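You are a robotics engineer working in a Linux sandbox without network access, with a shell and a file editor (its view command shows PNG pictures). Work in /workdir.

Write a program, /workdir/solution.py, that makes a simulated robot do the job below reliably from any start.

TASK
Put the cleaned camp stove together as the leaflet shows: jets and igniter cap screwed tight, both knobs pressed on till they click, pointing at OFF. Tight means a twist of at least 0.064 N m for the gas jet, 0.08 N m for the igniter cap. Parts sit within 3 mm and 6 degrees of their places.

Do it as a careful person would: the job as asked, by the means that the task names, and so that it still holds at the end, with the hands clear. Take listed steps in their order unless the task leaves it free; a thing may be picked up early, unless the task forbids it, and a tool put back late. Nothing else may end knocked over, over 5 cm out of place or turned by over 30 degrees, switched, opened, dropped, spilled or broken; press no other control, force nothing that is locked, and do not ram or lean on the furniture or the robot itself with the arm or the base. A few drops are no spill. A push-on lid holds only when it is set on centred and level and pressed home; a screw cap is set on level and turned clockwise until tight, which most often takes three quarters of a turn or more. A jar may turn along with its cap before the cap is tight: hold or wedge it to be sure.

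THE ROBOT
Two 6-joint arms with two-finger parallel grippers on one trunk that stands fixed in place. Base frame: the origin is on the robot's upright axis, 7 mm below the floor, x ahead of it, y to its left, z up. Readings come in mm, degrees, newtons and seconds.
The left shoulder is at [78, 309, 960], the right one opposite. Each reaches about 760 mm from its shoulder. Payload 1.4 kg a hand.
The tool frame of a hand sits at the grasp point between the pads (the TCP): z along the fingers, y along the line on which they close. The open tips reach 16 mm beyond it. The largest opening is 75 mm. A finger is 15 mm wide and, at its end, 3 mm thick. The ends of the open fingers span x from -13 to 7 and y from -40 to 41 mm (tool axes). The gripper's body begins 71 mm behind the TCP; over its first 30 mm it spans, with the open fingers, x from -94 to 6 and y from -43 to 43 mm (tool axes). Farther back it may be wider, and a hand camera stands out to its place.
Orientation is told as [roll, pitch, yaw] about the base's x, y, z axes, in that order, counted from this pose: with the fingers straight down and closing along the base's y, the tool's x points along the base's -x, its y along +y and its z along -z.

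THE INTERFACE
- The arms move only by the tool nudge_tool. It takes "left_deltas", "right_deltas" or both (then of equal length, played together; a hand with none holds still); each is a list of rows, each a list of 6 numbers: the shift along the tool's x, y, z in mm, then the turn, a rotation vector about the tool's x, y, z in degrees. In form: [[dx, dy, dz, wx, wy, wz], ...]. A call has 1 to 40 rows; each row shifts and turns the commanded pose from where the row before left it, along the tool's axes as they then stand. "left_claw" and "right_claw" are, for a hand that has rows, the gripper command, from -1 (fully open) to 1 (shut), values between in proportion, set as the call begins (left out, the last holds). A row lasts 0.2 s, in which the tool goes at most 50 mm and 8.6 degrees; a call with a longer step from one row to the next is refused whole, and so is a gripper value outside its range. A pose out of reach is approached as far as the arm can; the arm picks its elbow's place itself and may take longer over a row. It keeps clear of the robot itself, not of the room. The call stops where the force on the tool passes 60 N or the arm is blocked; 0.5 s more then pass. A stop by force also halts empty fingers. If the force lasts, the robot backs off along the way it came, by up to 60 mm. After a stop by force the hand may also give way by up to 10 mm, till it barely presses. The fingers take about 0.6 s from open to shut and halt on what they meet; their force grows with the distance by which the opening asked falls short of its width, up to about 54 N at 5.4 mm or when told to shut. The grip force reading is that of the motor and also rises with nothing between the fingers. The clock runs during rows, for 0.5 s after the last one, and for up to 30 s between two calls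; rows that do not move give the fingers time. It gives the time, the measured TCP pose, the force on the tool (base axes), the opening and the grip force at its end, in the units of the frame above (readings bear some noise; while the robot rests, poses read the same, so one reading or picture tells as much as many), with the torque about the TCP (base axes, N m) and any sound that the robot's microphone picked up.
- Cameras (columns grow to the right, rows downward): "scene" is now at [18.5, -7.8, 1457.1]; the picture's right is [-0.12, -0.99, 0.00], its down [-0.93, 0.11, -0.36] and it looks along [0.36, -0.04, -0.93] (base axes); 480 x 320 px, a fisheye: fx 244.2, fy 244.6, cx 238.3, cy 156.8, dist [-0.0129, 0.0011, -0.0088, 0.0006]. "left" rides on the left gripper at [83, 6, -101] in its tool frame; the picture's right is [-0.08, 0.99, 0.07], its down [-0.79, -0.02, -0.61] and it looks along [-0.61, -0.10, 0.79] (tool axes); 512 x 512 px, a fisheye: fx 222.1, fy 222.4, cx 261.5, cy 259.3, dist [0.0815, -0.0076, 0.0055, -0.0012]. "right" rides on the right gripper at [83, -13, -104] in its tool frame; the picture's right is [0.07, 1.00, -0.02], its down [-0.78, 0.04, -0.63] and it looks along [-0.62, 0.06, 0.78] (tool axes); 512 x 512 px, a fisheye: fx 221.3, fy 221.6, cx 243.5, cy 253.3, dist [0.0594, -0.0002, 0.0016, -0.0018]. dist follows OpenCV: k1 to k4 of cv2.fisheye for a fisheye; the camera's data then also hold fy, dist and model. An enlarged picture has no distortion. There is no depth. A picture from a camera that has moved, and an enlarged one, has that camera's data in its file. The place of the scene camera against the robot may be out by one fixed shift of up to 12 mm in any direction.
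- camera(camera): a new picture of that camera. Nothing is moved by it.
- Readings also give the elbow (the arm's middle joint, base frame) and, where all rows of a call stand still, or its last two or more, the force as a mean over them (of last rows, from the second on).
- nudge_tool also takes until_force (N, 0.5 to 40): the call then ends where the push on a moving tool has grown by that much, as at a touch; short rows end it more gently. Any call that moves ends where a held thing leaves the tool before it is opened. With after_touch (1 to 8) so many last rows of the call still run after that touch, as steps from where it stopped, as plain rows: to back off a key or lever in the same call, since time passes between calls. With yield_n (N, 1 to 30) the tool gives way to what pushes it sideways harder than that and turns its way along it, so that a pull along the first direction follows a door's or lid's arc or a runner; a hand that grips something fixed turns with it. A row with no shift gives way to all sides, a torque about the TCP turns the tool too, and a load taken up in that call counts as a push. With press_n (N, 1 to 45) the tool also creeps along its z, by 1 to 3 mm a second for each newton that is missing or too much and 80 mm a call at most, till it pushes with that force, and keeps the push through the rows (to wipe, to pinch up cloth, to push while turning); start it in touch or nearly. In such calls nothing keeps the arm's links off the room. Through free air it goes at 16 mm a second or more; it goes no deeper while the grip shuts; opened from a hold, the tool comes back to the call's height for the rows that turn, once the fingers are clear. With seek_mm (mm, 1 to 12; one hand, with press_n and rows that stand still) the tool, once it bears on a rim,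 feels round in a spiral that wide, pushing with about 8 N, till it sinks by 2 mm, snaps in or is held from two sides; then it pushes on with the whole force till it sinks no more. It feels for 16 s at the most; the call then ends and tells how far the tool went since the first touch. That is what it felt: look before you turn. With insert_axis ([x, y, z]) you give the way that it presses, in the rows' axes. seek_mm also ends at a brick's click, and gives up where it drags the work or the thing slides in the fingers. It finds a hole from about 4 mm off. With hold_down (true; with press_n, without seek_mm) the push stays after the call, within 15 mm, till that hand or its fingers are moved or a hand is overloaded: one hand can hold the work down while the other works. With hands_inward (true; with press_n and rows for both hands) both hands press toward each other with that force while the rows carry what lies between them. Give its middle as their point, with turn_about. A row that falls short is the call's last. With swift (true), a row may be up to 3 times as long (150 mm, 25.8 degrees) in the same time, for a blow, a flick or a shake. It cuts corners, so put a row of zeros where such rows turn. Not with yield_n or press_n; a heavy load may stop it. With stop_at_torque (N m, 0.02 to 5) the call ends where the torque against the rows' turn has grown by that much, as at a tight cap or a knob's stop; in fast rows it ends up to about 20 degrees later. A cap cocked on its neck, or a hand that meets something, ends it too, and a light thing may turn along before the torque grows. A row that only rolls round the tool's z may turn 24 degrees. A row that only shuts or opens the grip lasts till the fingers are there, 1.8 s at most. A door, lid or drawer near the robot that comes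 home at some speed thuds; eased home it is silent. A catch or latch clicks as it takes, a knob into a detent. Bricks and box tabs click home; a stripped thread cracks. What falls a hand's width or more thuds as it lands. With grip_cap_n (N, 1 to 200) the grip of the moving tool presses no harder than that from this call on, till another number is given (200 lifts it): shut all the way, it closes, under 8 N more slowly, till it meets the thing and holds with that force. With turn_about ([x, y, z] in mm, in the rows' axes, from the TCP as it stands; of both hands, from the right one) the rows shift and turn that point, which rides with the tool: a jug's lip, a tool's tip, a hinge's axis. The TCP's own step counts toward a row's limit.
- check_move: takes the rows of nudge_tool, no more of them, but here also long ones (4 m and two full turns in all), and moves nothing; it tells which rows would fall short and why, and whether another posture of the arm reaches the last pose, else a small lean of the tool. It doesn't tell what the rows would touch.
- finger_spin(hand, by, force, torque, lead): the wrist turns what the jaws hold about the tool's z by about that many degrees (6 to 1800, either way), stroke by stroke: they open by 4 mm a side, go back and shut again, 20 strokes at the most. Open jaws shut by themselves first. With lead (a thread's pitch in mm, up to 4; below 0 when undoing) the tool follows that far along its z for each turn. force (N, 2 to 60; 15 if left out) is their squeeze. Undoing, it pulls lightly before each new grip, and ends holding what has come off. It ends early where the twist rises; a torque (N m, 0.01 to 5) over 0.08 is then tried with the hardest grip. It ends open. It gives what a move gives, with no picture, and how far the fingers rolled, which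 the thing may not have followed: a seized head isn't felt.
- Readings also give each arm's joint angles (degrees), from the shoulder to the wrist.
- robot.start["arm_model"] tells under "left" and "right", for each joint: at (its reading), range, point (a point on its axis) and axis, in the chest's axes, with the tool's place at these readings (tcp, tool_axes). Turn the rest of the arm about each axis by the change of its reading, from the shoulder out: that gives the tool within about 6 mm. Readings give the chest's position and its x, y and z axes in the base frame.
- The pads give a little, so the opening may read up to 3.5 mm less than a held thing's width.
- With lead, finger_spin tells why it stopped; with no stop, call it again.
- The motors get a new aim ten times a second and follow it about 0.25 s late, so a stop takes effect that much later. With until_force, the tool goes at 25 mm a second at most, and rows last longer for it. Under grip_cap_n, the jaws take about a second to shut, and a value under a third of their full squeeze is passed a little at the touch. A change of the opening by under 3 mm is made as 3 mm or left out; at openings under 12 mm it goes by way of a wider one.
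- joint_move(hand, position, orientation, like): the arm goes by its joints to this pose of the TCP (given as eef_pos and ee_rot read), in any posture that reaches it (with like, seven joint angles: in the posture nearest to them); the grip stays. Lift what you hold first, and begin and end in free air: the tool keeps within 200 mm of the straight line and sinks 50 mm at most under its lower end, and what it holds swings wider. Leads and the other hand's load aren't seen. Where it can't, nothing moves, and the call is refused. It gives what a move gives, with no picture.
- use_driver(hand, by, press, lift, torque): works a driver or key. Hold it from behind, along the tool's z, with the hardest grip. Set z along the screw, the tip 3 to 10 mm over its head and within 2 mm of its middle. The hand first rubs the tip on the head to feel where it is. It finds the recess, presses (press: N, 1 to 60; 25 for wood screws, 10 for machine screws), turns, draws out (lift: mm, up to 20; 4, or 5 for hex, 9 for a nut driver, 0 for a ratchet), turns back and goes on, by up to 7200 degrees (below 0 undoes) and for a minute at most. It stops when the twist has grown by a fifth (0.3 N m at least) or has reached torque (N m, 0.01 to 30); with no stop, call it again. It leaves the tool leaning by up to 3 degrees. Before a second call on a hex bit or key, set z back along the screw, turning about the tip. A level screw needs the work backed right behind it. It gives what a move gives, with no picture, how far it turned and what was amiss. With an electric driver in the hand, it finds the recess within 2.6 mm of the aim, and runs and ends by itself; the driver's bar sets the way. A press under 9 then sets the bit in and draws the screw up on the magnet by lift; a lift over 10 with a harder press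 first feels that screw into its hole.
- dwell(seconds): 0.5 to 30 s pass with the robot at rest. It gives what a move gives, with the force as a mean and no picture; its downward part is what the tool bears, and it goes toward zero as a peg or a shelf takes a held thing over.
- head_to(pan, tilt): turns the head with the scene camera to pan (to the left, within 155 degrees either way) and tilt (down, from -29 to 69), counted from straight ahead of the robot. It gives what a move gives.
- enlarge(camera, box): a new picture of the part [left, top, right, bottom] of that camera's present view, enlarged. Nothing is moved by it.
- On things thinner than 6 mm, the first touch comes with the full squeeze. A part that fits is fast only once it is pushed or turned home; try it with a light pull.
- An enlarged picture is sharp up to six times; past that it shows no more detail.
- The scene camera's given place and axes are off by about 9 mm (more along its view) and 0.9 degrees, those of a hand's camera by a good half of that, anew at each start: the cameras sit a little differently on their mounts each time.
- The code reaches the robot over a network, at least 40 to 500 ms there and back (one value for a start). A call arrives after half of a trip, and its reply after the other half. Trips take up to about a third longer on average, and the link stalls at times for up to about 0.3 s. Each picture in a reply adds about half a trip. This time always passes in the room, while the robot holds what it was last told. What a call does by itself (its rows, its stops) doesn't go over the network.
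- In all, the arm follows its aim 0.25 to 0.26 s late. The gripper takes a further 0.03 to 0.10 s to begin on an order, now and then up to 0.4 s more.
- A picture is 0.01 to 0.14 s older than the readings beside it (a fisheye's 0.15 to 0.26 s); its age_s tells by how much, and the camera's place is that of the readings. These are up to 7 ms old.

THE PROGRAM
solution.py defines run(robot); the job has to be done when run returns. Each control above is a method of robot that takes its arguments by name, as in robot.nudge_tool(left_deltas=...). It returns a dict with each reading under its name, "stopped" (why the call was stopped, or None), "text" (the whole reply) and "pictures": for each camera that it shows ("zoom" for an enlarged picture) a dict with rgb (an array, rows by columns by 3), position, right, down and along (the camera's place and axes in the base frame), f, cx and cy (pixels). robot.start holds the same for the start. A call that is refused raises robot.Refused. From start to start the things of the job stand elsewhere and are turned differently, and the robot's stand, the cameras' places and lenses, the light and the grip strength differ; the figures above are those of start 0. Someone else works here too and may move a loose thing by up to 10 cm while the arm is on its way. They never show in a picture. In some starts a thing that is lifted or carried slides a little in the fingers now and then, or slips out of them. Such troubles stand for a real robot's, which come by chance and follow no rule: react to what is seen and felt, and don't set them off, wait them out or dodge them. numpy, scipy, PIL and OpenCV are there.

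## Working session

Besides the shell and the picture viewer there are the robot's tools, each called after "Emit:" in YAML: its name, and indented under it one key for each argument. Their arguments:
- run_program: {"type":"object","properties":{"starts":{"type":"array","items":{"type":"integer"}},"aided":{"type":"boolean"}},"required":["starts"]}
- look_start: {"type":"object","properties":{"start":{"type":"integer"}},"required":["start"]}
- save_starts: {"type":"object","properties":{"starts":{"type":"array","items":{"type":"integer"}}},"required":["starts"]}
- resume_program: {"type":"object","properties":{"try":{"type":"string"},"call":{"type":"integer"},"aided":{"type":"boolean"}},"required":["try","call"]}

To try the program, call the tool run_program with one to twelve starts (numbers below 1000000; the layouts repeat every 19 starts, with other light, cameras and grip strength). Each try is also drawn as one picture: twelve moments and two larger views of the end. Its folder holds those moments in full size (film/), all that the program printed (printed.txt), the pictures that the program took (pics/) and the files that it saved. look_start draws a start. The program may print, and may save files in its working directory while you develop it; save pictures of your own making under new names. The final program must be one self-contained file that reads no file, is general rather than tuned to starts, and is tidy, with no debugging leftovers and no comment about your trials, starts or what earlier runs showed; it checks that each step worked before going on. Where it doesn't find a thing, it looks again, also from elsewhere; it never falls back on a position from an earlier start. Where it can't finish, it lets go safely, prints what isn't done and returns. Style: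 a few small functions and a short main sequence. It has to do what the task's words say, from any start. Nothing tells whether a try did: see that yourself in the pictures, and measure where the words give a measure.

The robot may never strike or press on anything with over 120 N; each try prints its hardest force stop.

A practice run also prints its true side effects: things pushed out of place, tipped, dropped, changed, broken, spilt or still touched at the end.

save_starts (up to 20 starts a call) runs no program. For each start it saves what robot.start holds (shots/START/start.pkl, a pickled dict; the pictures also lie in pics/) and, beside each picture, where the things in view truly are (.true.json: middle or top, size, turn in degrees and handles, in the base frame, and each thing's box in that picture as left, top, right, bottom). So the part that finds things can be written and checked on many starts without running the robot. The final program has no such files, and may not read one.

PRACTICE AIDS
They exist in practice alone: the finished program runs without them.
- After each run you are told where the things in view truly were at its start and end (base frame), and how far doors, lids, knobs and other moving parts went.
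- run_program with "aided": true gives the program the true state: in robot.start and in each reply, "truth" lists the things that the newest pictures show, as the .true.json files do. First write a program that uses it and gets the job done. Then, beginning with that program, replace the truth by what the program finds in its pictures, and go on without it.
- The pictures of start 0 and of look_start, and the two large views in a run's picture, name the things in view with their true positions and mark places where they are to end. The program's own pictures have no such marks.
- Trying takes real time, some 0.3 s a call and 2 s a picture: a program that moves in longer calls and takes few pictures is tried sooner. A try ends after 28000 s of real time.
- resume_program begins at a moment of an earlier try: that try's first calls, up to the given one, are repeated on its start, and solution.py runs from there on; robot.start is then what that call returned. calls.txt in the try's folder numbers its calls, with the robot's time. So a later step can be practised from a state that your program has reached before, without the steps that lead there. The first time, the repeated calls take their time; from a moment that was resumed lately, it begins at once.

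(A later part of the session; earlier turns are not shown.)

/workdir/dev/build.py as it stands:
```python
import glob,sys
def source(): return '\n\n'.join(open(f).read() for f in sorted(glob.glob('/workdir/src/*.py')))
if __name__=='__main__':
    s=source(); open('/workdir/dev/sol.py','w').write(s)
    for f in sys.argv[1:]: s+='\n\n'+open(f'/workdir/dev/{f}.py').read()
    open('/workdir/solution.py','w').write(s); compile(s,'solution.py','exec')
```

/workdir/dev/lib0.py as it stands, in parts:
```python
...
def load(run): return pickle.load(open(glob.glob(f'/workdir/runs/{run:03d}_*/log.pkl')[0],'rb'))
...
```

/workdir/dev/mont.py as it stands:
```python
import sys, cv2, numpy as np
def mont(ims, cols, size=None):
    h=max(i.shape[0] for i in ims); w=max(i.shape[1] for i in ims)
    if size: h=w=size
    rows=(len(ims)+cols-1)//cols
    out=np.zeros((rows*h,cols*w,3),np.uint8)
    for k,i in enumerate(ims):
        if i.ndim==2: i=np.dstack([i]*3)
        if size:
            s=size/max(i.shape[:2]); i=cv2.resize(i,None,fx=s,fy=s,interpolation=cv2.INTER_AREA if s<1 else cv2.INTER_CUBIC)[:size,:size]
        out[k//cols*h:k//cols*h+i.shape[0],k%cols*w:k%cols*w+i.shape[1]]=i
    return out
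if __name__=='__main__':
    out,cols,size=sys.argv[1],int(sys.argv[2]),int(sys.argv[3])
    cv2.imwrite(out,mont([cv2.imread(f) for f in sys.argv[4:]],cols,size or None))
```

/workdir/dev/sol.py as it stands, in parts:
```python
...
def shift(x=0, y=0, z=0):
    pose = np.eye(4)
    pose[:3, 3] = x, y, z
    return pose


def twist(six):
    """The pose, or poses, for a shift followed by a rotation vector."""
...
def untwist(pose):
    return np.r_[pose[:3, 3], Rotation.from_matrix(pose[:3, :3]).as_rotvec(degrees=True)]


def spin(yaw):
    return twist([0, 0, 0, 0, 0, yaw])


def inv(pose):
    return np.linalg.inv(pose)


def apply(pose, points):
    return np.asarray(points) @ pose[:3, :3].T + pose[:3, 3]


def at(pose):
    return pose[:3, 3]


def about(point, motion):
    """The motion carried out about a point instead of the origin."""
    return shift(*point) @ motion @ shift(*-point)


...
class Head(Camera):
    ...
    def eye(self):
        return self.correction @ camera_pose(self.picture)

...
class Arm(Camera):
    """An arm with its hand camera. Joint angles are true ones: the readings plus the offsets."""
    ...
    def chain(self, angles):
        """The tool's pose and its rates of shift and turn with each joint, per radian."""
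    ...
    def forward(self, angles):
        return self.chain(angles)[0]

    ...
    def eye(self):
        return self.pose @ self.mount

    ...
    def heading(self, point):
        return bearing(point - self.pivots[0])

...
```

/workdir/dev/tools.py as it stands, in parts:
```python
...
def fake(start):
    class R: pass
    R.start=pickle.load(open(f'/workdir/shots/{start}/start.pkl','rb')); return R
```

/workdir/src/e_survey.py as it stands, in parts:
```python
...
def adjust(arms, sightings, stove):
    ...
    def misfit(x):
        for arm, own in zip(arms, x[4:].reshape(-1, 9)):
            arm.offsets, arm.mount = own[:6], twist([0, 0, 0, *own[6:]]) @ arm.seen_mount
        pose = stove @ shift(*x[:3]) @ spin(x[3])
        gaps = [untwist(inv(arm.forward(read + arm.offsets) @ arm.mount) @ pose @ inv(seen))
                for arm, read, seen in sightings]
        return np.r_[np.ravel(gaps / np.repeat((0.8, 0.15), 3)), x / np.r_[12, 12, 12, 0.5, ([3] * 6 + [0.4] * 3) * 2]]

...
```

Emit:
run_program:
  starts: [2,7,11]
  aided: true

```text
start 2: the program ran to its end; ended at 262 s after 151 calls; force stops 0; side effects: none; picture: runs/015_start2/film.png
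truly, at the start (base frame, mm): camp stove middle [641.0, -65.0, 781.0], turned -162.0 degrees; small burner head middle [584.0, 240.0, 759.0], turned 65.0 degrees; small flame ring middle [514.0, 200.0, 759.0], turned -112.0 degrees; small burner cap middle [504.0, 296.0, 756.0], turned -90.0 degrees; pan support middle [717.0, 229.0, 775.0], turned 98.0 degrees; large burner head middle [558.0, -351.0, 759.0], turned -29.0 degrees; large flame ring middle [479.0, -447.0, 759.0], turned 29.0 degrees; large burner cap middle [480.0, -373.0, 756.0], turned -5.0 degrees; pan support middle [696.0, -362.0, 775.0], turned -85.0 degrees; gas jet middle [595.0, 141.0, 756.0], turned -27.0 degrees; gas knob middle [518.0, 134.0, 762.0], turned -89.0 degrees; gas jet middle [542.0, -277.0, 756.0], turned -20.0 degrees; gas knob middle [479.0, -265.0, 762.0], turned -165.0 degrees; igniter cap middle [552.0, 295.0, 758.0], turned -57.0 degrees
truly, at the end (base frame, mm): camp stove middle [641.0, -65.0, 781.0], turned -162.0 degrees; small burner head middle [584.0, 240.0, 759.0], turned 65.0 degrees; small flame ring middle [514.0, 200.0, 759.0], turned -112.0 degrees; small burner cap middle [504.0, 296.0, 756.0], turned -90.0 degrees; pan support middle [717.0, 229.0, 775.0], turned 98.0 degrees; large burner head middle [558.0, -351.0, 759.0], turned -29.0 degrees; large flame ring middle [479.0, -447.0, 759.0], turned 29.0 degrees; large burner cap middle [480.0, -373.0, 756.0], turned -5.0 degrees; pan support middle [696.0, -362.0, 775.0], turned -85.0 degrees; gas jet middle [595.0, 141.0, 756.0], turned -27.0 degrees; gas knob middle [518.0, 134.0, 762.0], turned -89.0 degrees; gas jet middle [542.0, -277.0, 756.0], turned -20.0 degrees; gas knob middle [479.0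, -265.0, 762.0], turned -165.0 degrees; igniter cap middle [552.0, 295.0, 758.0], turned -57.0 degrees; beige parts tray middle [609.0, -364.0, 750.0], turned -88.0 degrees

start 7: the program ran to its end; ended at 207 s after 151 calls; force stops 0; side effects: none; picture: runs/015_start7/film.png
truly, at the start (base frame, mm): camp stove middle [546.0, 122.0, 781.0], turned -85.0 degrees; small burner head middle [474.0, 434.0, 758.0], turned 64.0 degrees; small flame ring middle [421.0, 392.0, 759.0], turned -120.0 degrees; small burner cap middle [387.0, 481.0, 756.0], turned -43.0 degrees; pan support middle [599.0, 393.0, 775.0], turned -101.0 degrees; large burner head middle [548.0, -207.0, 758.0], turned 163.0 degrees; large flame ring middle [471.0, -180.0, 759.0], turned -89.0 degrees; large burner cap middle [446.0, -275.0, 756.0], turned 82.0 degrees; pan support middle [660.0, -170.0, 775.0], turned 101.0 degrees; gas knob middle [392.0, 330.0, 761.0], turned -119.0 degrees; gas jet middle [521.0, -93.0, 756.0], turned 19.0 degrees; gas knob middle [435.0, -114.0, 761.0], turned -9.0 degrees; igniter cap middle [465.0, 516.0, 758.0], turned 82.0 degrees; beige parts tray middle [523.0, 428.0, 750.0], turned -85.0 degrees; beige parts tray middle [581.0, -190.0, 750.0], turned -88.0 degrees
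truly, at the end (base frame, mm): camp stove middle [546.0, 122.0, 781.0], turned -85.0 degrees; small burner head middle [474.0, 434.0, 758.0], turned 64.0 degrees; small flame ring middle [421.0, 392.0, 759.0], turned -120.0 degrees; small burner cap middle [387.0, 481.0, 756.0], turned -43.0 degrees; pan support middle [599.0, 393.0, 775.0], turned -101.0 degrees; large burner head middle [548.0, -207.0, 758.0], turned 163.0 degrees; large flame ring middle [471.0, -180.0, 759.0], turned -89.0 degrees; large burner cap middle [446.0, -275.0, 756.0], turned 82.0 degrees; pan support middle [660.0, -170.0, 775.0], turned 101.0 degrees; gas jet middle [479.0, 355.0, 756.0], turned -52.0 degrees; gas knob middle [392.0, 330.0, 761.0], turned -119.0 degrees; gas jet middle [521.0, -93.0, 756.0], turned 19.0 degrees; gas knob middle [435.0, -114.0, 761.0], turned -9.0 degrees; igniter cap middle [465.0, 516.0, 758.0], turned 82.0 degrees; beige parts tray middle [523.0, 428.0, 750.0], turned -85.0 degrees

start 11: the program ran to its end; ended at 262 s after 151 calls; force stops 0; side effects: none; picture: runs/015_start11/film.png
truly, at the start (base frame, mm): camp stove middle [513.0, 18.0, 781.0], turned -85.0 degrees; small burner head middle [515.0, 295.0, 759.0], turned 147.0 degrees; small flame ring middle [429.0, 293.0, 759.0], turned -103.0 degrees; small burner cap middle [409.0, 410.0, 756.0], turned 125.0 degrees; pan support middle [638.0, 349.0, 775.0], turned 90.0 degrees; large burner head middle [534.0, -304.0, 759.0], turned -47.0 degrees; large flame ring middle [426.0, -277.0, 759.0], turned 55.0 degrees; large burner cap middle [471.0, -355.0, 756.0], turned 176.0 degrees; pan support middle [658.0, -258.0, 775.0], turned 105.0 degrees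; gas knob middle [450.0, 228.0, 762.0], turned -17.0 degrees; gas jet middle [496.0, -216.0, 756.0], turned 102.0 degrees; gas knob middle [440.0, -196.0, 762.0], turned -177.0 degrees; igniter cap middle [484.0, 408.0, 758.0], turned 4.0 degrees; beige parts tray middle [551.0, 334.0, 750.0], turned -84.0 degrees; beige parts tray middle [568.0, -287.0, 750.0], turned -84.0 degrees
truly, at the end (base frame, mm): camp stove middle [513.0, 18.0, 781.0], turned -85.0 degrees; small burner head middle [515.0, 295.0, 759.0], turned 147.0 degrees; small flame ring middle [429.0, 293.0, 759.0], turned -103.0 degrees; small burner cap middle [409.0, 410.0, 756.0], turned 125.0 degrees; pan support middle [638.0, 349.0, 775.0], turned 90.0 degrees; large burner head middle [534.0, -304.0, 759.0], turned -47.0 degrees; large flame ring middle [426.0, -277.0, 759.0], turned 55.0 degrees; large burner cap middle [471.0, -355.0, 756.0], turned 176.0 degrees; pan support middle [658.0, -258.0, 775.0], turned 105.0 degrees; gas jet middle [521.0, 221.0, 756.0], turned 74.0 degrees; gas knob middle [450.0, 228.0, 762.0], turned -17.0 degrees; gas jet middle [496.0, -216.0, 756.0], turned 102.0 degrees; gas knob middle [440.0, -196.0, 762.0], turned -177.0 degrees; igniter cap middle [484.0, 408.0, 758.0], turned 4.0 degrees; beige parts tray middle [551.0, 334.0, 750.0], turned -84.0 degrees; beige parts tray middle [568.0, -287.0, 750.0], turned -84.0 degrees
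```

```bash
cd /workdir/dev && for s in 2 7 11; do grep -E "fit#(10|18) |calibrated|left|right" ../runs/015_start$s/log.txt | cut -c1-150; done; cat > t_cal2.py <<'E'
from tools import *
import copy
for st in(2,7,11):
  R=fake(st); D=pickle.load(open(f'../runs/015_start{st}/cal.pkl','rb')); sd,ex=pickle.load(open(glob.glob(f'../runs/015_start{st}/state_*.pkl')[0],'rb'))
  for n,z in zip(('left','right'),sd):
    a=Arm(R,n); sg=[d for d in D if d['arm']==n and d['sc']>.53 and d['i']<20]; M=z['seen_mount']
    def model(x,d):
        q=d['read']+x[:6]
        P,J=a.chain(q); q=q+x[22:28]*J[2]/500
        return shift(*x[16:19])@a.forward(q)@twist([0,0,0,*x[19:22]])@M@twist(x[6:12])
    def f(x,pr): return np.r_[np.ravel([untwist(inv(model(x,d))@d['T']@shift(*x[12:15])@spin(x[15])@inv(d['seen']))/np.repeat((.8,.15),3) for d in sg]),x/pr]
    for name,mt,b,fl,sag in(('offs',1.,.001,.001,.001),('mount',10,.001,.001,.001),('base',1,20,.001,.001),('flange',1,.001,4,.001),('sag',1,.001,.001,3)):
        r=least_squares(f,np.zeros(28),args=(np.r_[[3]*6,[mt]*3,[.4]*3,.5,.5,.5,.3,[b]*3,[fl]*3,[sag]*6],),max_nfev=6); E=r.fun[:-28].reshape(-1,6)*np.repeat((.8,.15),3)
        sup=np.array([at(model(r.x,d)@d['seen'])-at(d['T']) for d in D if d['arm']==n and d['i']>=20 and d['sc']>.4])
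        print(st,n,len(sg),f'{name:7s}',round(r.cost),r.x[:6],r.x[dict(offs=slice(0),mount=slice(6,9),base=slice(16,19),flange=slice(19,22),sag=slice(23,26))[name]],np.std(E,axis=0),'sup',np.median(sup,0).round(1))
E
python3 t_cal2.py
```

```text
[24 t34]   fit#10 calibrate 0.41 [-4.26  1.12  0.19  0.88 -1.29  0.18]
[43 t73]   fit#18 calibrate 0.27 [-10.16  -4.1    7.45   1.46  -0.72  -1.17]
[44 t81] calibrated [17.37 10.33  2.57  0.    0.   -1.86]
[44 t81] left [ 1.5   0.23 -1.05  1.42 -0.34 -3.28] [-1.93 -3.65 -2.39 -0.19  0.06 -0.33]
[44 t81] right [-1.62  1.8  -0.83  4.39 -0.92 -3.37] [  6.57  -2.3  -11.69   0.26  -0.46   1.15]
[24 t26]   fit#10 calibrate 0.43 [-0.71 -0.63 -4.5  -0.53 -0.27 -1.01]
[43 t57]   fit#18 calibrate 0.44 [ 4.14 -4.56 -6.02 -0.18  0.06  0.37]
[44 t64] calibrated [ 3.79 -0.44 -4.54  0.    0.   -0.63]
[44 t64] left [ 0.51 -0.4   1.17 -2.    0.71  1.53] [ 0.14 -5.16  2.81 -0.68  0.05  1.27]
[44 t64] right [-0.3   0.39  0.33  0.17  0.77  2.08] [ 4.03 -0.51  7.53  0.02  0.05 -0.36]
[24 t34]   fit#10 calibrate 0.47 [-4.77  1.43  0.59  0.13 -0.34  0.02]
[43 t72]   fit#18 calibrate 0.44 [-0.96 -4.79 -1.55  0.42  0.04  0.53]
[44 t80] calibrated [-8.85 -6.54 -2.77 -0.   -0.    1.05]
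[44 t80] left [-0.4   0.09  0.83  1.99  2.43  0.92] [-2.56 -1.96 -3.45  0.51  0.31  0.21]
[44 t80] right [ 0.65  0.28  0.31 -0.05 -1.41 -1.6 ] [ 3.41 -1.94  1.21 -0.06  0.52 -0.38]
2 left 20 offs    39 [ 0.14  0.61 -0.28  0.17 -0.18 -3.21] [] [0.45 0.79 0.59 0.08 0.07 0.1 ] sup [ 2.5  1.1 -3.7]
2 left 20 mount   37 [ 0.17  0.71 -0.31  0.1  -0.16 -2.87] [ 2.63  0.57 -2.05] [0.42 0.75 0.63 0.08 0.07 0.1 ] sup [ 2.6  1.4 -3.5]
2 left 20 base    36 [ 0.09  0.35  0.19 -0.   -0.18 -3.21] [ 1.57 -1.8   1.12] [0.36 0.75 0.53 0.08 0.07 0.1 ] sup [ 2.3  0.1 -3.5]
2 left 20 flange  32 [ 0.19  0.59 -0.38  0.3  -0.12 -2.98] [ 1.15 -0.7   0.05] [0.46 0.8  0.56 0.08 0.07 0.1 ] sup [ 2.2  1.2 -3.9]
2 left 20 sag     33 [ 0.15  0.03 -2.09  0.35 -0.21 -3.19] [-0.51 -2.88  1.98] [0.45 0.64 0.46 0.07 0.08 0.1 ] sup [ 2.5  1.  -3.3]
2 right 20 offs    347 [-0.38  2.74 -3.05  5.58 -1.07 -3.16] [] [2.24 2.04 1.85 0.12 0.13 0.1 ] sup [ -3.8 -10.3  -2.5]
2 right 20 mount   231 [-0.3   2.   -2.8   6.07 -1.02 -2.71] [-3.2  -3.07 18.15] [2.16 2.02 1.55 0.12 0.13 0.11] sup [ -3.1 -11.4  -3.2]
2 right 20 base    209 [ 0.36  1.02 -2.36  6.82 -1.08 -2.65] [ 15.58  -2.65 -12.65] [2.25 0.99 1.58 0.1  0.15 0.1 ] sup [ 2.4 -4.  -2. ]
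2 right 20 flange  343 [-0.41  2.74 -3.06  5.6  -1.13 -4.66] [ 1.17 -0.26  1.47] [2.22 2.03 1.84 0.11 0.13 0.11] sup [ -3.8 -10.3  -2.5]
2 right 20 sag     300 [-0.45  5.87 -6.96  5.98 -1.29 -3.09] [ 2.82 -6.32  7.09] [2.36 1.16 1.52 0.21 0.15 0.11] sup [ -2.3 -10.3  -1.9]
7 left 20 offs    101 [ 0.34 -0.26  0.26 -1.18  0.5   2.27] [] [0.63 1.46 0.46 0.23 0.16 0.08] sup [ 5.4  0.1 -1.9]
7 left 20 mount   97 [ 0.26 -0.21  0.26 -1.24  0.49  1.85] [-3.45 -0.16 -1.52] [0.65 1.45 0.46 0.23 0.16 0.09] sup [ 5.2  0.  -1.9]
7 left 20 base    78 [ 0.16  0.29  0.08 -1.65  0.54  2.14] [-5.88  0.38  4.41] [0.66 1.03 0.5  0.23 0.16 0.09] sup [ 3.   2.8 -1.9]
7 left 20 flange  87 [ 0.28 -0.23  0.17 -1.08  0.39  1.52] [-1.77 -0.84 -0.44] [0.61 1.44 0.49 0.23 0.16 0.09] sup [ 5.3  0.1 -2. ]
7 left 20 sag     75 [ 0.32 -1.6   1.87 -1.04  0.6   2.2 ] [-1.37  2.84 -3.91] [0.6  1.15 0.44 0.19 0.12 0.09] sup [ 4.2  0.1 -2. ]
7 right 20 offs    92 [ 0.13  0.61 -0.34  0.76  0.88  2.18] [] [0.73 1.27 0.55 0.23 0.14 0.15] sup [ 0.9 -2.6 -5. ]
7 right 20 mount   82 [ 0.1   0.8  -0.25  0.52  0.88  2.22] [-0.16  5.7  -0.62] [0.73 1.22 0.51 0.23 0.14 0.15] sup [ 1.7 -2.4 -4.4]
7 right 20 base    78 [ 0.77  0.75  0.44 -0.09  0.87  2.43] [ 6.41 -4.8   7.99] [0.68 1.26 0.38 0.23 0.14 0.15] sup [ 4.5 -0.3 -4.3]
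7 right 20 flange  88 [ 0.13  0.64 -0.28  0.65  0.88  1.52] [-0.06  0.84  0.76] [0.73 1.26 0.53 0.23 0.14 0.15] sup [ 1.2 -2.5 -4.8]
7 right 20 sag     88 [ 0.13  0.22 -1.21  0.75  0.97  2.19] [-0.38 -1.2  -1.04] [0.71 1.19 0.48 0.24 0.14 0.16] sup [ 1.6 -2.4 -4.2]
11 left 20 offs    96 [ 0.27  0.74 -0.52  2.7   2.49  0.75] [] [0.82 1.43 0.45 0.09 0.14 0.12] sup [-3.  10.  -2.5]
11 left 20 mount   82 [ 0.26  0.62 -0.32  2.61  2.5   0.78] [0.57 4.49 3.73] [0.94 1.41 0.52 0.09 0.14 0.11] sup [-2.3 10.  -2.1]
11 left 20 base    31 [ 0.97 -0.01  0.54  2.58  2.42  1.19] [12.61  0.5   0.13] [0.52 0.5  0.48 0.08 0.15 0.1 ] sup [ 3.3  2.9 -2.6]
11 left 20 flange  91 [ 0.25  0.72 -0.41  2.56  2.5   0.43] [-0.2   0.93 -0.34] [0.83 1.41 0.51 0.09 0.14 0.13] sup [-2.8 10.1 -2.4]
11 left 20 sag     64 [ 0.28  1.52 -5.1   3.27  2.57  0.84] [ 0.44 -6.84  4.01] [0.82 0.68 0.48 0.12 0.13 0.1 ] sup [-2.8 10.1 -3.9]
11 right 20 offs    70 [-0.24  0.46  0.04  0.21 -1.26 -1.76] [] [0.89 1.14 0.66 0.12 0.18 0.1 ] sup [-0.2 -3.3 -5.1]
11 right 20 mount   64 [-0.26  0.54  0.12  0.06 -1.27 -1.65] [ 0.1   3.98 -1.17] [0.92 1.14 0.55 0.12 0.18 0.1 ] sup [ 0.2 -3.3 -4.7]
11 right 20 base    65 [-0.17  0.65  0.42 -0.38 -1.27 -1.7 ] [ 0.04 -0.98  5.39] [0.92 1.16 0.54 0.12 0.18 0.1 ] sup [ 0.4 -3.4 -4.7]
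11 right 20 flange  68 [-0.25  0.46  0.08  0.14 -1.27 -1.59] [ 0.06  0.53 -0.17] [0.89 1.15 0.61 0.12 0.18 0.1 ] sup [-0.  -3.3 -5. ]
11 right 20 sag     55 [-0.23 -0.89 -1.37  0.43 -1.13 -1.72] [-1.39 -2.09 -1.07] [0.81 0.89 0.47 0.14 0.16 0.11] sup [-0.4 -3.4 -4.9]
```

```bash
cd /workdir/dev && cat > t_cal2.py <<'E'
from tools import *
import copy
for st,n in((2,'right'),(11,'left'),(7,'left'),(7,'right'),(11,'right')):
    R=fake(st); D=pickle.load(open(f'../runs/015_start{st}/cal.pkl','rb'))
    a=Arm(R,n); sg=[d for d in D if d['arm']==n and d['sc']>.53 and d['i']<20]; M=a.told_mount
    names=[f'link{j}.{k}' for j in range(6) for k in range(6)]+[f'gain{j}' for j in range(6)]+[f'sag{j}' for j in range(6)]+[f'lag{j}' for j in range(6)]+['scale']
    def f(x):
        y=x[16:]; b=copy.copy(a); b.pivots=a.pivots.copy(); b.axes=a.axes.copy(); Rz=spin(a.heading(at(a.rest))); o=[]
        for j in range(6):
            E=about(a.pivots[j],Rz@twist(y[6*j:6*j+6])@inv(Rz)); b.pivots[j:]=apply(E,b.pivots[j:]); b.axes[j:]=b.axes[j:]@E[:3,:3].T; b.rest=E@b.rest
        for d in sg:
            q=d['read']+x[:6]; q=q+y[36:42]*.01*(q-a.zero)+y[42:48]*a.chain(q)[1][2]/500+y[48:54]*.1*(d['sent']-d['read']); s=d['seen'].copy(); s[:3,3]*=1+.01*y[54]
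            o.append(untwist(inv(b.forward(q)@M@twist(x[6:12]))@d['T']@shift(*x[12:15])@spin(x[15])@inv(s))/np.repeat((.8,.15),3))
        return np.r_[np.ravel(o),x/np.r_[[3]*6,[4]*3,[.5]*3,.5,.5,.5,.3,([15]*3+[3]*3)*6,[5]*19]]
    x=np.r_[least_squares(lambda z:f(np.r_[z,np.zeros(55)]),np.zeros(16),max_nfev=5).x,np.zeros(55)]; r=f(x); J=np.stack([(f(x+e*.01)-r)/.01 for e in np.eye(71)],1)
    sel=list(range(16)); print(st,n,round(r@r/2))
    def sol(s): z=np.linalg.lstsq(J[:,s],-r,rcond=None)[0]; e=r+J[:,s]@z; return e@e/2,z,e
    for it in range(4):
        c=sorted((sol(sel+[k])[0],k) for k in range(16,71) if k not in sel)
        print('   ',[(names[k-16],round(v),round(float(sol(sel+[k])[1][-1]),1)) for v,k in c[:4]]); sel.append(c[0][1])
    print('   ',np.std(sol(sel)[2][:120].reshape(-1,6)*np.repeat((.8,.15),3),0))
E
python3 t_cal2.py
```

```text
2 right 222
    [('link0.0', 144, 27.8), ('link3.0', 160, 5.7), ('link0.1', 167, 12.3), ('link3.2', 167, 39.5)]
    [('link2.3', 121, -0.7), ('link2.4', 124, -5.5), ('link3.5', 125, -0.6), ('link2.2', 131, -5.3)]
    [('link2.2', 108, -5.3), ('scale', 114, 1.3), ('link3.2', 115, 17.5), ('link3.0', 116, 2.4)]
    [('link0.1', 100, 7.6), ('link3.2', 103, 15.7), ('link3.0', 105, 2.1), ('link4.4', 105, 3.2)]
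    [1.45 1.07 1.31 0.1  0.14 0.11]
11 left 83
    [('link0.1', 35, -10.0), ('link1.0', 43, 7.7), ('link3.0', 43, 4.8), ('link0.0', 49, 20.7)]
    [('link5.4', 27, -0.9), ('link0.4', 29, -0.5), ('gain5', 30, -0.6), ('link3.3', 30, 0.4)]
    [('link0.0', 23, 9.5), ('link0.4', 24, -0.4), ('sag2', 25, -1.6), ('link4.1', 25, 3.9)]
    [('link0.4', 19, -0.4), ('sag2', 20, -1.5), ('lag1', 21, -0.7), ('sag3', 21, -0.9)]
    [0.48 0.42 0.4  0.09 0.08 0.06]
7 left 90
    [('link3.0', 66, -3.9), ('link1.0', 68, -5.9), ('link0.1', 72, 6.2), ('gain4', 75, -3.6)]
    [('gain4', 55, -3.2), ('sag4', 56, -7.0), ('link4.5', 59, 1.5), ('link5.3', 61, -3.6)]
    [('link4.5', 49, 1.5), ('link4.2', 52, 5.4), ('link2.2', 52, 2.2), ('link5.1', 53, 2.6)]
    [('link5.1', 45, 3.7), ('link3.1', 46, 5.0), ('link4.1', 46, 5.1), ('link1.1', 46, 5.0)]
    [0.52 0.85 0.58 0.17 0.11 0.08]
7 right 84
    [('link0.4', 77, -0.6), ('link3.3', 80, -0.4), ('link4.1', 81, -6.3), ('link1.3', 81, -0.6)]
    [('link2.1', 72, -7.0), ('link4.1', 72, -6.9), ('link1.1', 72, -6.8), ('link3.1', 73, -6.1)]
    [('link4.5', 68, -1.4), ('gain2', 70, 0.3), ('link0.0', 70, 4.2), ('lag2', 71, 0.9)]
    [('link3.3', 66, -0.2), ('gain2', 66, 0.2), ('link0.0', 67, 3.7), ('lag2', 67, 0.8)]
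    [0.54 1.14 0.49 0.22 0.09 0.14]
11 right 65
    [('link0.4', 17, -1.4), ('link0.3', 41, -2.0), ('link1.3', 41, -1.4), ('link5.1', 50, 6.0)]
    [('link5.4', 16, -0.3), ('link4.2', 16, 2.9), ('link5.3', 16, 1.6), ('link2.2', 17, 1.2)]
    [('link2.2', 15, 1.5), ('scale', 15, -0.4), ('link2.0', 15, 6.6), ('link4.2', 15, 2.3)]
    [('link4.5', 14, 0.4), ('link5.0', 14, -1.3), ('link4.0', 14, -1.3), ('gain5', 14, 0.4)]
    [0.4  0.42 0.28 0.09 0.06 0.04]
```

```bash
cd /workdir && ls . src dev runs && cat src/a_geometry.py src/b_shapes.py
```

```text
.:
dev
pics
runs
shots
solution.py
src
start0

dev:
__pycache__
ba.py
build.py
lib0.py
mont.py
parts0.py
sol.py
stoveviews.pkl
t_cal.py
t_cal2.py
t_cal3.py
t_fing.py
t_hunt.py
t_id.py
t_parts.py
t_scene.py
tools.py
vis0.py
x_dev.py
x_id.py
x_scene.py

runs:
002_start1
003_start0
004_start19
005_start19
006_start11
007_start5
008_start30
009_start2
009_start4
009_start7
010_start11
010_start2
011_start11
012_start11
013_start11
014_start2
015_start11
015_start2
015_start7

src:
a_geometry.py
b_shapes.py
c_vision.py
d_arm.py
e_survey.py
"""Put the camp stove together in the order of its leaflet.

The scene camera finds the stove and the parts. Each hand camera then fits
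known outlines to its pictures, first to calibrate the soft arm against the
stove, then to guide each part into its place. Lengths are in mm, angles in
degrees, and a pose is a 4 x 4 matrix in the base frame.
"""
from dataclasses import dataclass
from itertools import product

import cv2
import numpy as np
from scipy.optimize import least_squares
from scipy.spatial import ConvexHull
from scipy.spatial.transform import Rotation

RANDOM = np.random.default_rng(0)
norm = np.linalg.norm


class Trouble(Exception):
    """A step did not work."""


# ---------------------------------------------------------------- geometry

FINGERS_DOWN = np.diag([-1.0, 1.0, -1.0, 1.0])


def unit(v):
    return v / np.maximum(norm(v, axis=-1, keepdims=True), 1e-12)


def wrap(angle, period=360):
    return (angle + period / 2) % period - period / 2


def shift(x=0, y=0, z=0):
    pose = np.eye(4)
    pose[:3, 3] = x, y, z
    return pose


def twist(six):
    """The pose, or poses, for a shift followed by a rotation vector."""
    six = np.array(six, float)
    pose = np.zeros(six.shape[:-1] + (4, 4))
    pose[..., :3, :3] = Rotation.from_rotvec(six[..., 3:], degrees=True).as_matrix()
    pose[..., :3, 3] = six[..., :3]
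    pose[..., 3, 3] = 1
    return pose


def untwist(pose):
    return np.r_[pose[:3, 3], Rotation.from_matrix(pose[:3, :3]).as_rotvec(degrees=True)]


def spin(yaw):
    return twist([0, 0, 0, 0, 0, yaw])


def inv(pose):
    return np.linalg.inv(pose)


def apply(pose, points):
    return np.asarray(points) @ pose[:3, :3].T + pose[:3, 3]


def at(pose):
    return pose[:3, 3]


def about(point, motion):
    """The motion carried out about a point instead of the origin."""
    return shift(*point) @ motion @ shift(*-point)


def bearing(v):
    return np.degrees(np.arctan2(v[1], v[0]))


def yaw_of(pose):
    return bearing(pose[:, 0])


def tilt_of(pose):
    return np.degrees(np.arccos(np.clip(pose[2, 2], -1, 1)))


def levelled(pose):
    return shift(*at(pose)) @ spin(yaw_of(pose))
# ------------------------------------------------------------------ shapes

# Weights on log RGB that give more on a thing than beside it.
BLACK, WHITE = (-0.7, -0.7, -0.7), (0.7, 0.7, 0.7)
BRASS, STEEL = (2.0, 2.0, -4.0), (-2.5, -2.5, 5.0)
RED, GREEN = (2.5, -2.5, 0.0), (-4.0, 5.0, -1.0)


class Shape:
    """A rigid thing as a camera sees it: edges to look for, solids that hide them.

    An edge sample is a point, a direction and a radius. With a radius the edge
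    is round, and its outline lies that far beside the point.
    """

    def __init__(self, tint, pitch=2.0):
        self.tint, self.pitch = np.float32(tint), pitch
        self.edges = np.zeros((0, 7))
        self.solids = []

    def _add(self, points, direction, radius=0):
        for side in {radius, -radius}:
            rows = np.c_[points, np.broadcast_to(direction, points.shape), np.full(len(points), side)]
            self.edges = np.r_[self.edges, rows]

    def _spaced(self, length, least):
        count = max(least, int(length / self.pitch))
        return (np.arange(count) + 0.5) / count

    def line(self, a, b, radius=0):
        step = np.subtract(b, a)
        self._add(a + np.outer(self._spaced(norm(step), 2), step), unit(step), radius)

    def loop(self, corners, radius=0):
        for a, b in zip(corners, np.roll(corners, -1, axis=0)):
            self.line(a, b, radius)

    def solid(self, corners, section=None):
        planes = np.unique(ConvexHull(corners).equations.round(5), axis=0)
        self.solids.append((planes, section))

    def prism(self, low, high):
        """A convex body between two loops of corners."""
        self.loop(low)
        self.loop(high)
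        for a, b in zip(low, high):
            self.line(a, b)
        self.solid(np.r_[low, high])
        return self

    def block(self, low, high, radius=0, yaw=0):
        """A box between two corners, with edges rounded by the radius."""
        (x0, y0, z0), (x1, y1, z1) = np.add(low, radius), np.subtract(high, radius)
        low, high = (apply(spin(yaw), [(x0, y0, z), (x1, y0, z), (x1, y1, z), (x0, y1, z)]) for z in (z0, z1))
        self.loop(low, radius)
        self.loop(high, radius)
        for a, b in zip(low, high):
            self.line(a, b, radius)
        ball = radius * unit(np.array(list(product((-1, 0, 1), repeat=3))))
        self.solid((np.r_[low, high][:, None] + ball).reshape(-1, 3))
        return self

    def turned(self, profile, x=0, y=0):
        """An upright body of revolution with a section of (radius, height) corners."""
        for r, z in profile:
            if r:
                a = 2 * np.pi * self._spaced(2 * np.pi * r, 10)
                self._add(np.c_[x + r * np.cos(a), y + r * np.sin(a), z + 0 * a], np.c_[-np.sin(a), np.cos(a), 0 * a])
        for (r0, z0), (r1, z1) in zip(profile, profile[1:]):
            if r0 == r1 and z1 > z0:
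                self.line((x, y, z0), (x, y, z1), r0)
        (_, z0), (r, z1) = np.min(profile, axis=0), np.max(profile, axis=0)
        section = np.zeros((int(20 * (z1 - z0)) + 2, int(30 * r)), np.uint8)
        cv2.fillPoly(section, [np.int32(np.round(20 * np.subtract(profile, (0, z0))))], 1)
        section = cv2.erode(section, np.ones((5, 5))) > 0
        self.solid(list(product((x - r, x + r), (y - r, y + r), (z0, z1))), (section, (x, y, z0)))
        return self

    def hides(self, points, eye, behind=0.0):
        """Which lines of sight meet a solid, from so far behind their point on."""
        length, way = norm(eye - points, axis=1), unit(eye - points)
        hidden = np.zeros(len(points), bool)
        for planes, section in self.solids:
            rate = way @ planes[:, :3].T + 1e-9
            cross = -(points @ planes[:, :3].T + planes[:, 3] + 0.1) / rate
            enter = np.maximum(np.where(rate < 0, cross, -np.inf).max(axis=1), -behind)
            leave = np.minimum(np.where(rate > 0, cross, np.inf).min(axis=1), length)
            met = np.flatnonzero(enter < leave)
            if section:
                table, foot = section
                steps = np.linspace(enter[met], leave[met], 24)
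                x, y, z = (20 * (points[met] - foot + steps[..., None] * way[met])).T
                met = met[table[z.astype(int), np.hypot(x, y).astype(int)].any(axis=1)]
            hidden[met] = True
        return hidden

    def outline(self, eye):
        """Points and directions of the edges that can be seen from the eye."""
        points, ways, radii = self.edges[:, :3], self.edges[:, 3:6], self.edges[:, 6]
        points = points + radii[:, None] * unit(np.cross(ways, points - eye))
        seen = ~self.hides(points, eye, 2.0 * (radii != 0))
        return points[seen], ways[seen]

    def skin(self):
        """Points on the surface, to keep clear of."""
        points, ways, radii = self.edges[:, :3], self.edges[:, 3:6], self.edges[:, 6:]
        return np.unique(np.concatenate([points + radii * np.cross(ways, axis) for axis in np.eye(3)]), axis=0)

    def distance(self, points):
        """How far the nearest of the points stays outside the solids."""
        return min((points @ planes[:, :3].T + planes[:, 3]).max(axis=1).min() for planes, _ in self.solids)


# The stove's frame lies on its steel plate between the burners: x to the large burner, y to the back.
BURNER_X, PANEL_Y, PEG = 82.0, -106.0, 54.2
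TABLE_Z, TRAY_Z = -50.0, -45.3
BURNERS = {  # x, radius of the parts, of the well's bore and of the head's bore, offset of the electrode
    "small": (-BURNER_X, 23.5, 17.5, 12.6, 22.5),
    "large": (BURNER_X, 29.0, 21.5, 16.6, 26.3),
}


def pin(radius, height, chamfer):
    return [(0, 0), (radius, 0), (radius, height - chamfer), (radius - chamfer, height), (0, height)]


def stove_shape():
    stove = Shape(GREEN, 4.0).block((-165, -134.8, -44.5), (165, 72.2, -0.4), 4.0)
    stove.loop([(-158, -72.9, 0), (158, -72.9, 0), (158, 69.2, 0), (-158, 69.2, 0)])
    stove.pitch = 2.5
    for x, _, well, _, electrode in BURNERS.values():
        stove.turned([(well + 3.85, 0), (well + 3.85, 8.1), (well + 1.5, 8.1), (well, 6.6), (well, 0)], x)
        stove.turned([(0, 0), (5.9, 0), (5.9, 4.2), (2.9, 4.2), (2.9, 10.1), (2, 11), (0, 11)], x)
        stove.turned(pin(2.5, 26, 1.7), x + electrode, electrode)
        stove.turned(pin(3, 11.7, 1), x, PANEL_Y)
        for dx, dy in product((-PEG, PEG), repeat=2):
            stove.turned(pin(4, 9.1, 2.5), x + dx, dy)
    return stove.turned(pin(9, 8.9, 1), 0, PANEL_Y)


def head_shape(radius, well, bore, electrode):
    spigot = well - 0.5
    head = Shape(STEEL).turned(
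        [(bore, 0), (spigot, 0), (spigot, 8), (radius, 8), (radius, 21), (bore + 1.5, 21), (bore, 19.5)])
    return head.turned([(3.8, 12.5), (9, 12.5), (9, 18), (3.8, 18)], electrode, electrode)


def ring_shape(radius, bore):
    spigot = bore - 0.5
    return Shape(BRASS).turned([(8.2, 0), (spigot, 0), (spigot, 6.3), (radius, 6.3), (radius, 16),
                                (13.2, 16), (13.2, 20.5), (11.7, 22), (8.2, 22)])


def cap_shape(radius):
    return Shape(BLACK).turned([(0, 0), (radius, 0), (radius, 12), (0, 15.5)])


def support_shape():
    support = Shape(BLACK, 3.0)
    for yaw in range(0, 360, 90):
        support.block((59.3, -65, 0), (65, 65, 8), yaw=yaw)
        support.block((56.5, -2.5, 8), (65, 2.5, 41), yaw=yaw)
        support.block((33.6, -2.5, 40), (65, 2.5, 54), yaw=yaw)
    return support


ARROW = np.array([(-4, 2, 27), (4, 2, 27), (0, 15, 27)])


def knob_shape():
    knob = Shape(BLACK, 1.5).turned(pin(17, 13, 2)).block((-6, -16, 9), (6, 16, 27), 2.3)
    knob.pitch = 0.7
    knob.loop(ARROW)
    return knob


def finger_shape(opening):
    """Both fingers in the tool's frame."""
    fingers = Shape(BLACK, 1.5)
    for side in (-1, 1):
        loops = []
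        for z, thickness in ((16, 2.6), (-12, 7.1), (-66, 28.6)):
            front, back, y = 7 + 0.023 * (16 - z), -6.9 - 0.7 * (16 - z), opening / 2 + 0.25
            loops.append([(front, side * y, z), (front, side * (y + thickness), z),
                          (back, side * (y + thickness), z), (back, side * y, z)])
        fingers.prism(*loops[:2]).prism(*loops[1:])
    fingers.solid(list(product((-94, 14), (-62, 62), (-130, -66))))
    return fingers


STOVE = stove_shape()
PANEL = Shape(GREEN, 5.0).block((-164, -134, -1), (164, -73, 0))
TRAY = Shape(BRASS, 6.0).block((-175, -125, 13), (175, 125, 14))


@dataclass(eq=False)
class Part:
    kind: str
    shape: Shape
    radius: float
    height: float
    homes: list  # the poses on the stove that it may end in
    period: int = 0  # the turn after which it looks the same; 0 for a round part
    pose: np.ndarray = None


def leaflet():
    """The parts, in the order in which they go on."""
    small, large = BURNERS.values()
    jet, support, knob = Shape(BRASS, 1.0).turned(pin(6.85, 16, 2)), support_shape(), knob_shape()
    sides = (-BURNER_X, BURNER_X)
    return [
        *(Part("gas jet", jet, 7, 16, [shift(x, 0, 4.2) for x in sides]) for _ in sides),
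        *(Part("burner head", head_shape(*sizes), sizes[0], 21, [shift(x)], 360) for x, *sizes in (small, large)),
        *(Part("flame ring", ring_shape(r, bore), r, 22, [shift(x, 0, 14.7)]) for x, r, _, bore, _ in (small, large)),
        *(Part("burner cap", cap_shape(r), r, 15.5, [shift(x, 0, 30.7)]) for x, r, *_ in (small, large)),
        *(Part("pan support", support, 65, 54, [shift(x) for x in sides], 90) for _ in sides),
        Part("igniter cap", Shape(RED, 1.5).turned(pin(12.75, 20, 2)), 13, 20, [shift(0, PANEL_Y)]),
        *(Part("gas knob", knob, 17, 27, [shift(x, PANEL_Y) for x in sides], 360) for _ in sides),
    ]
```

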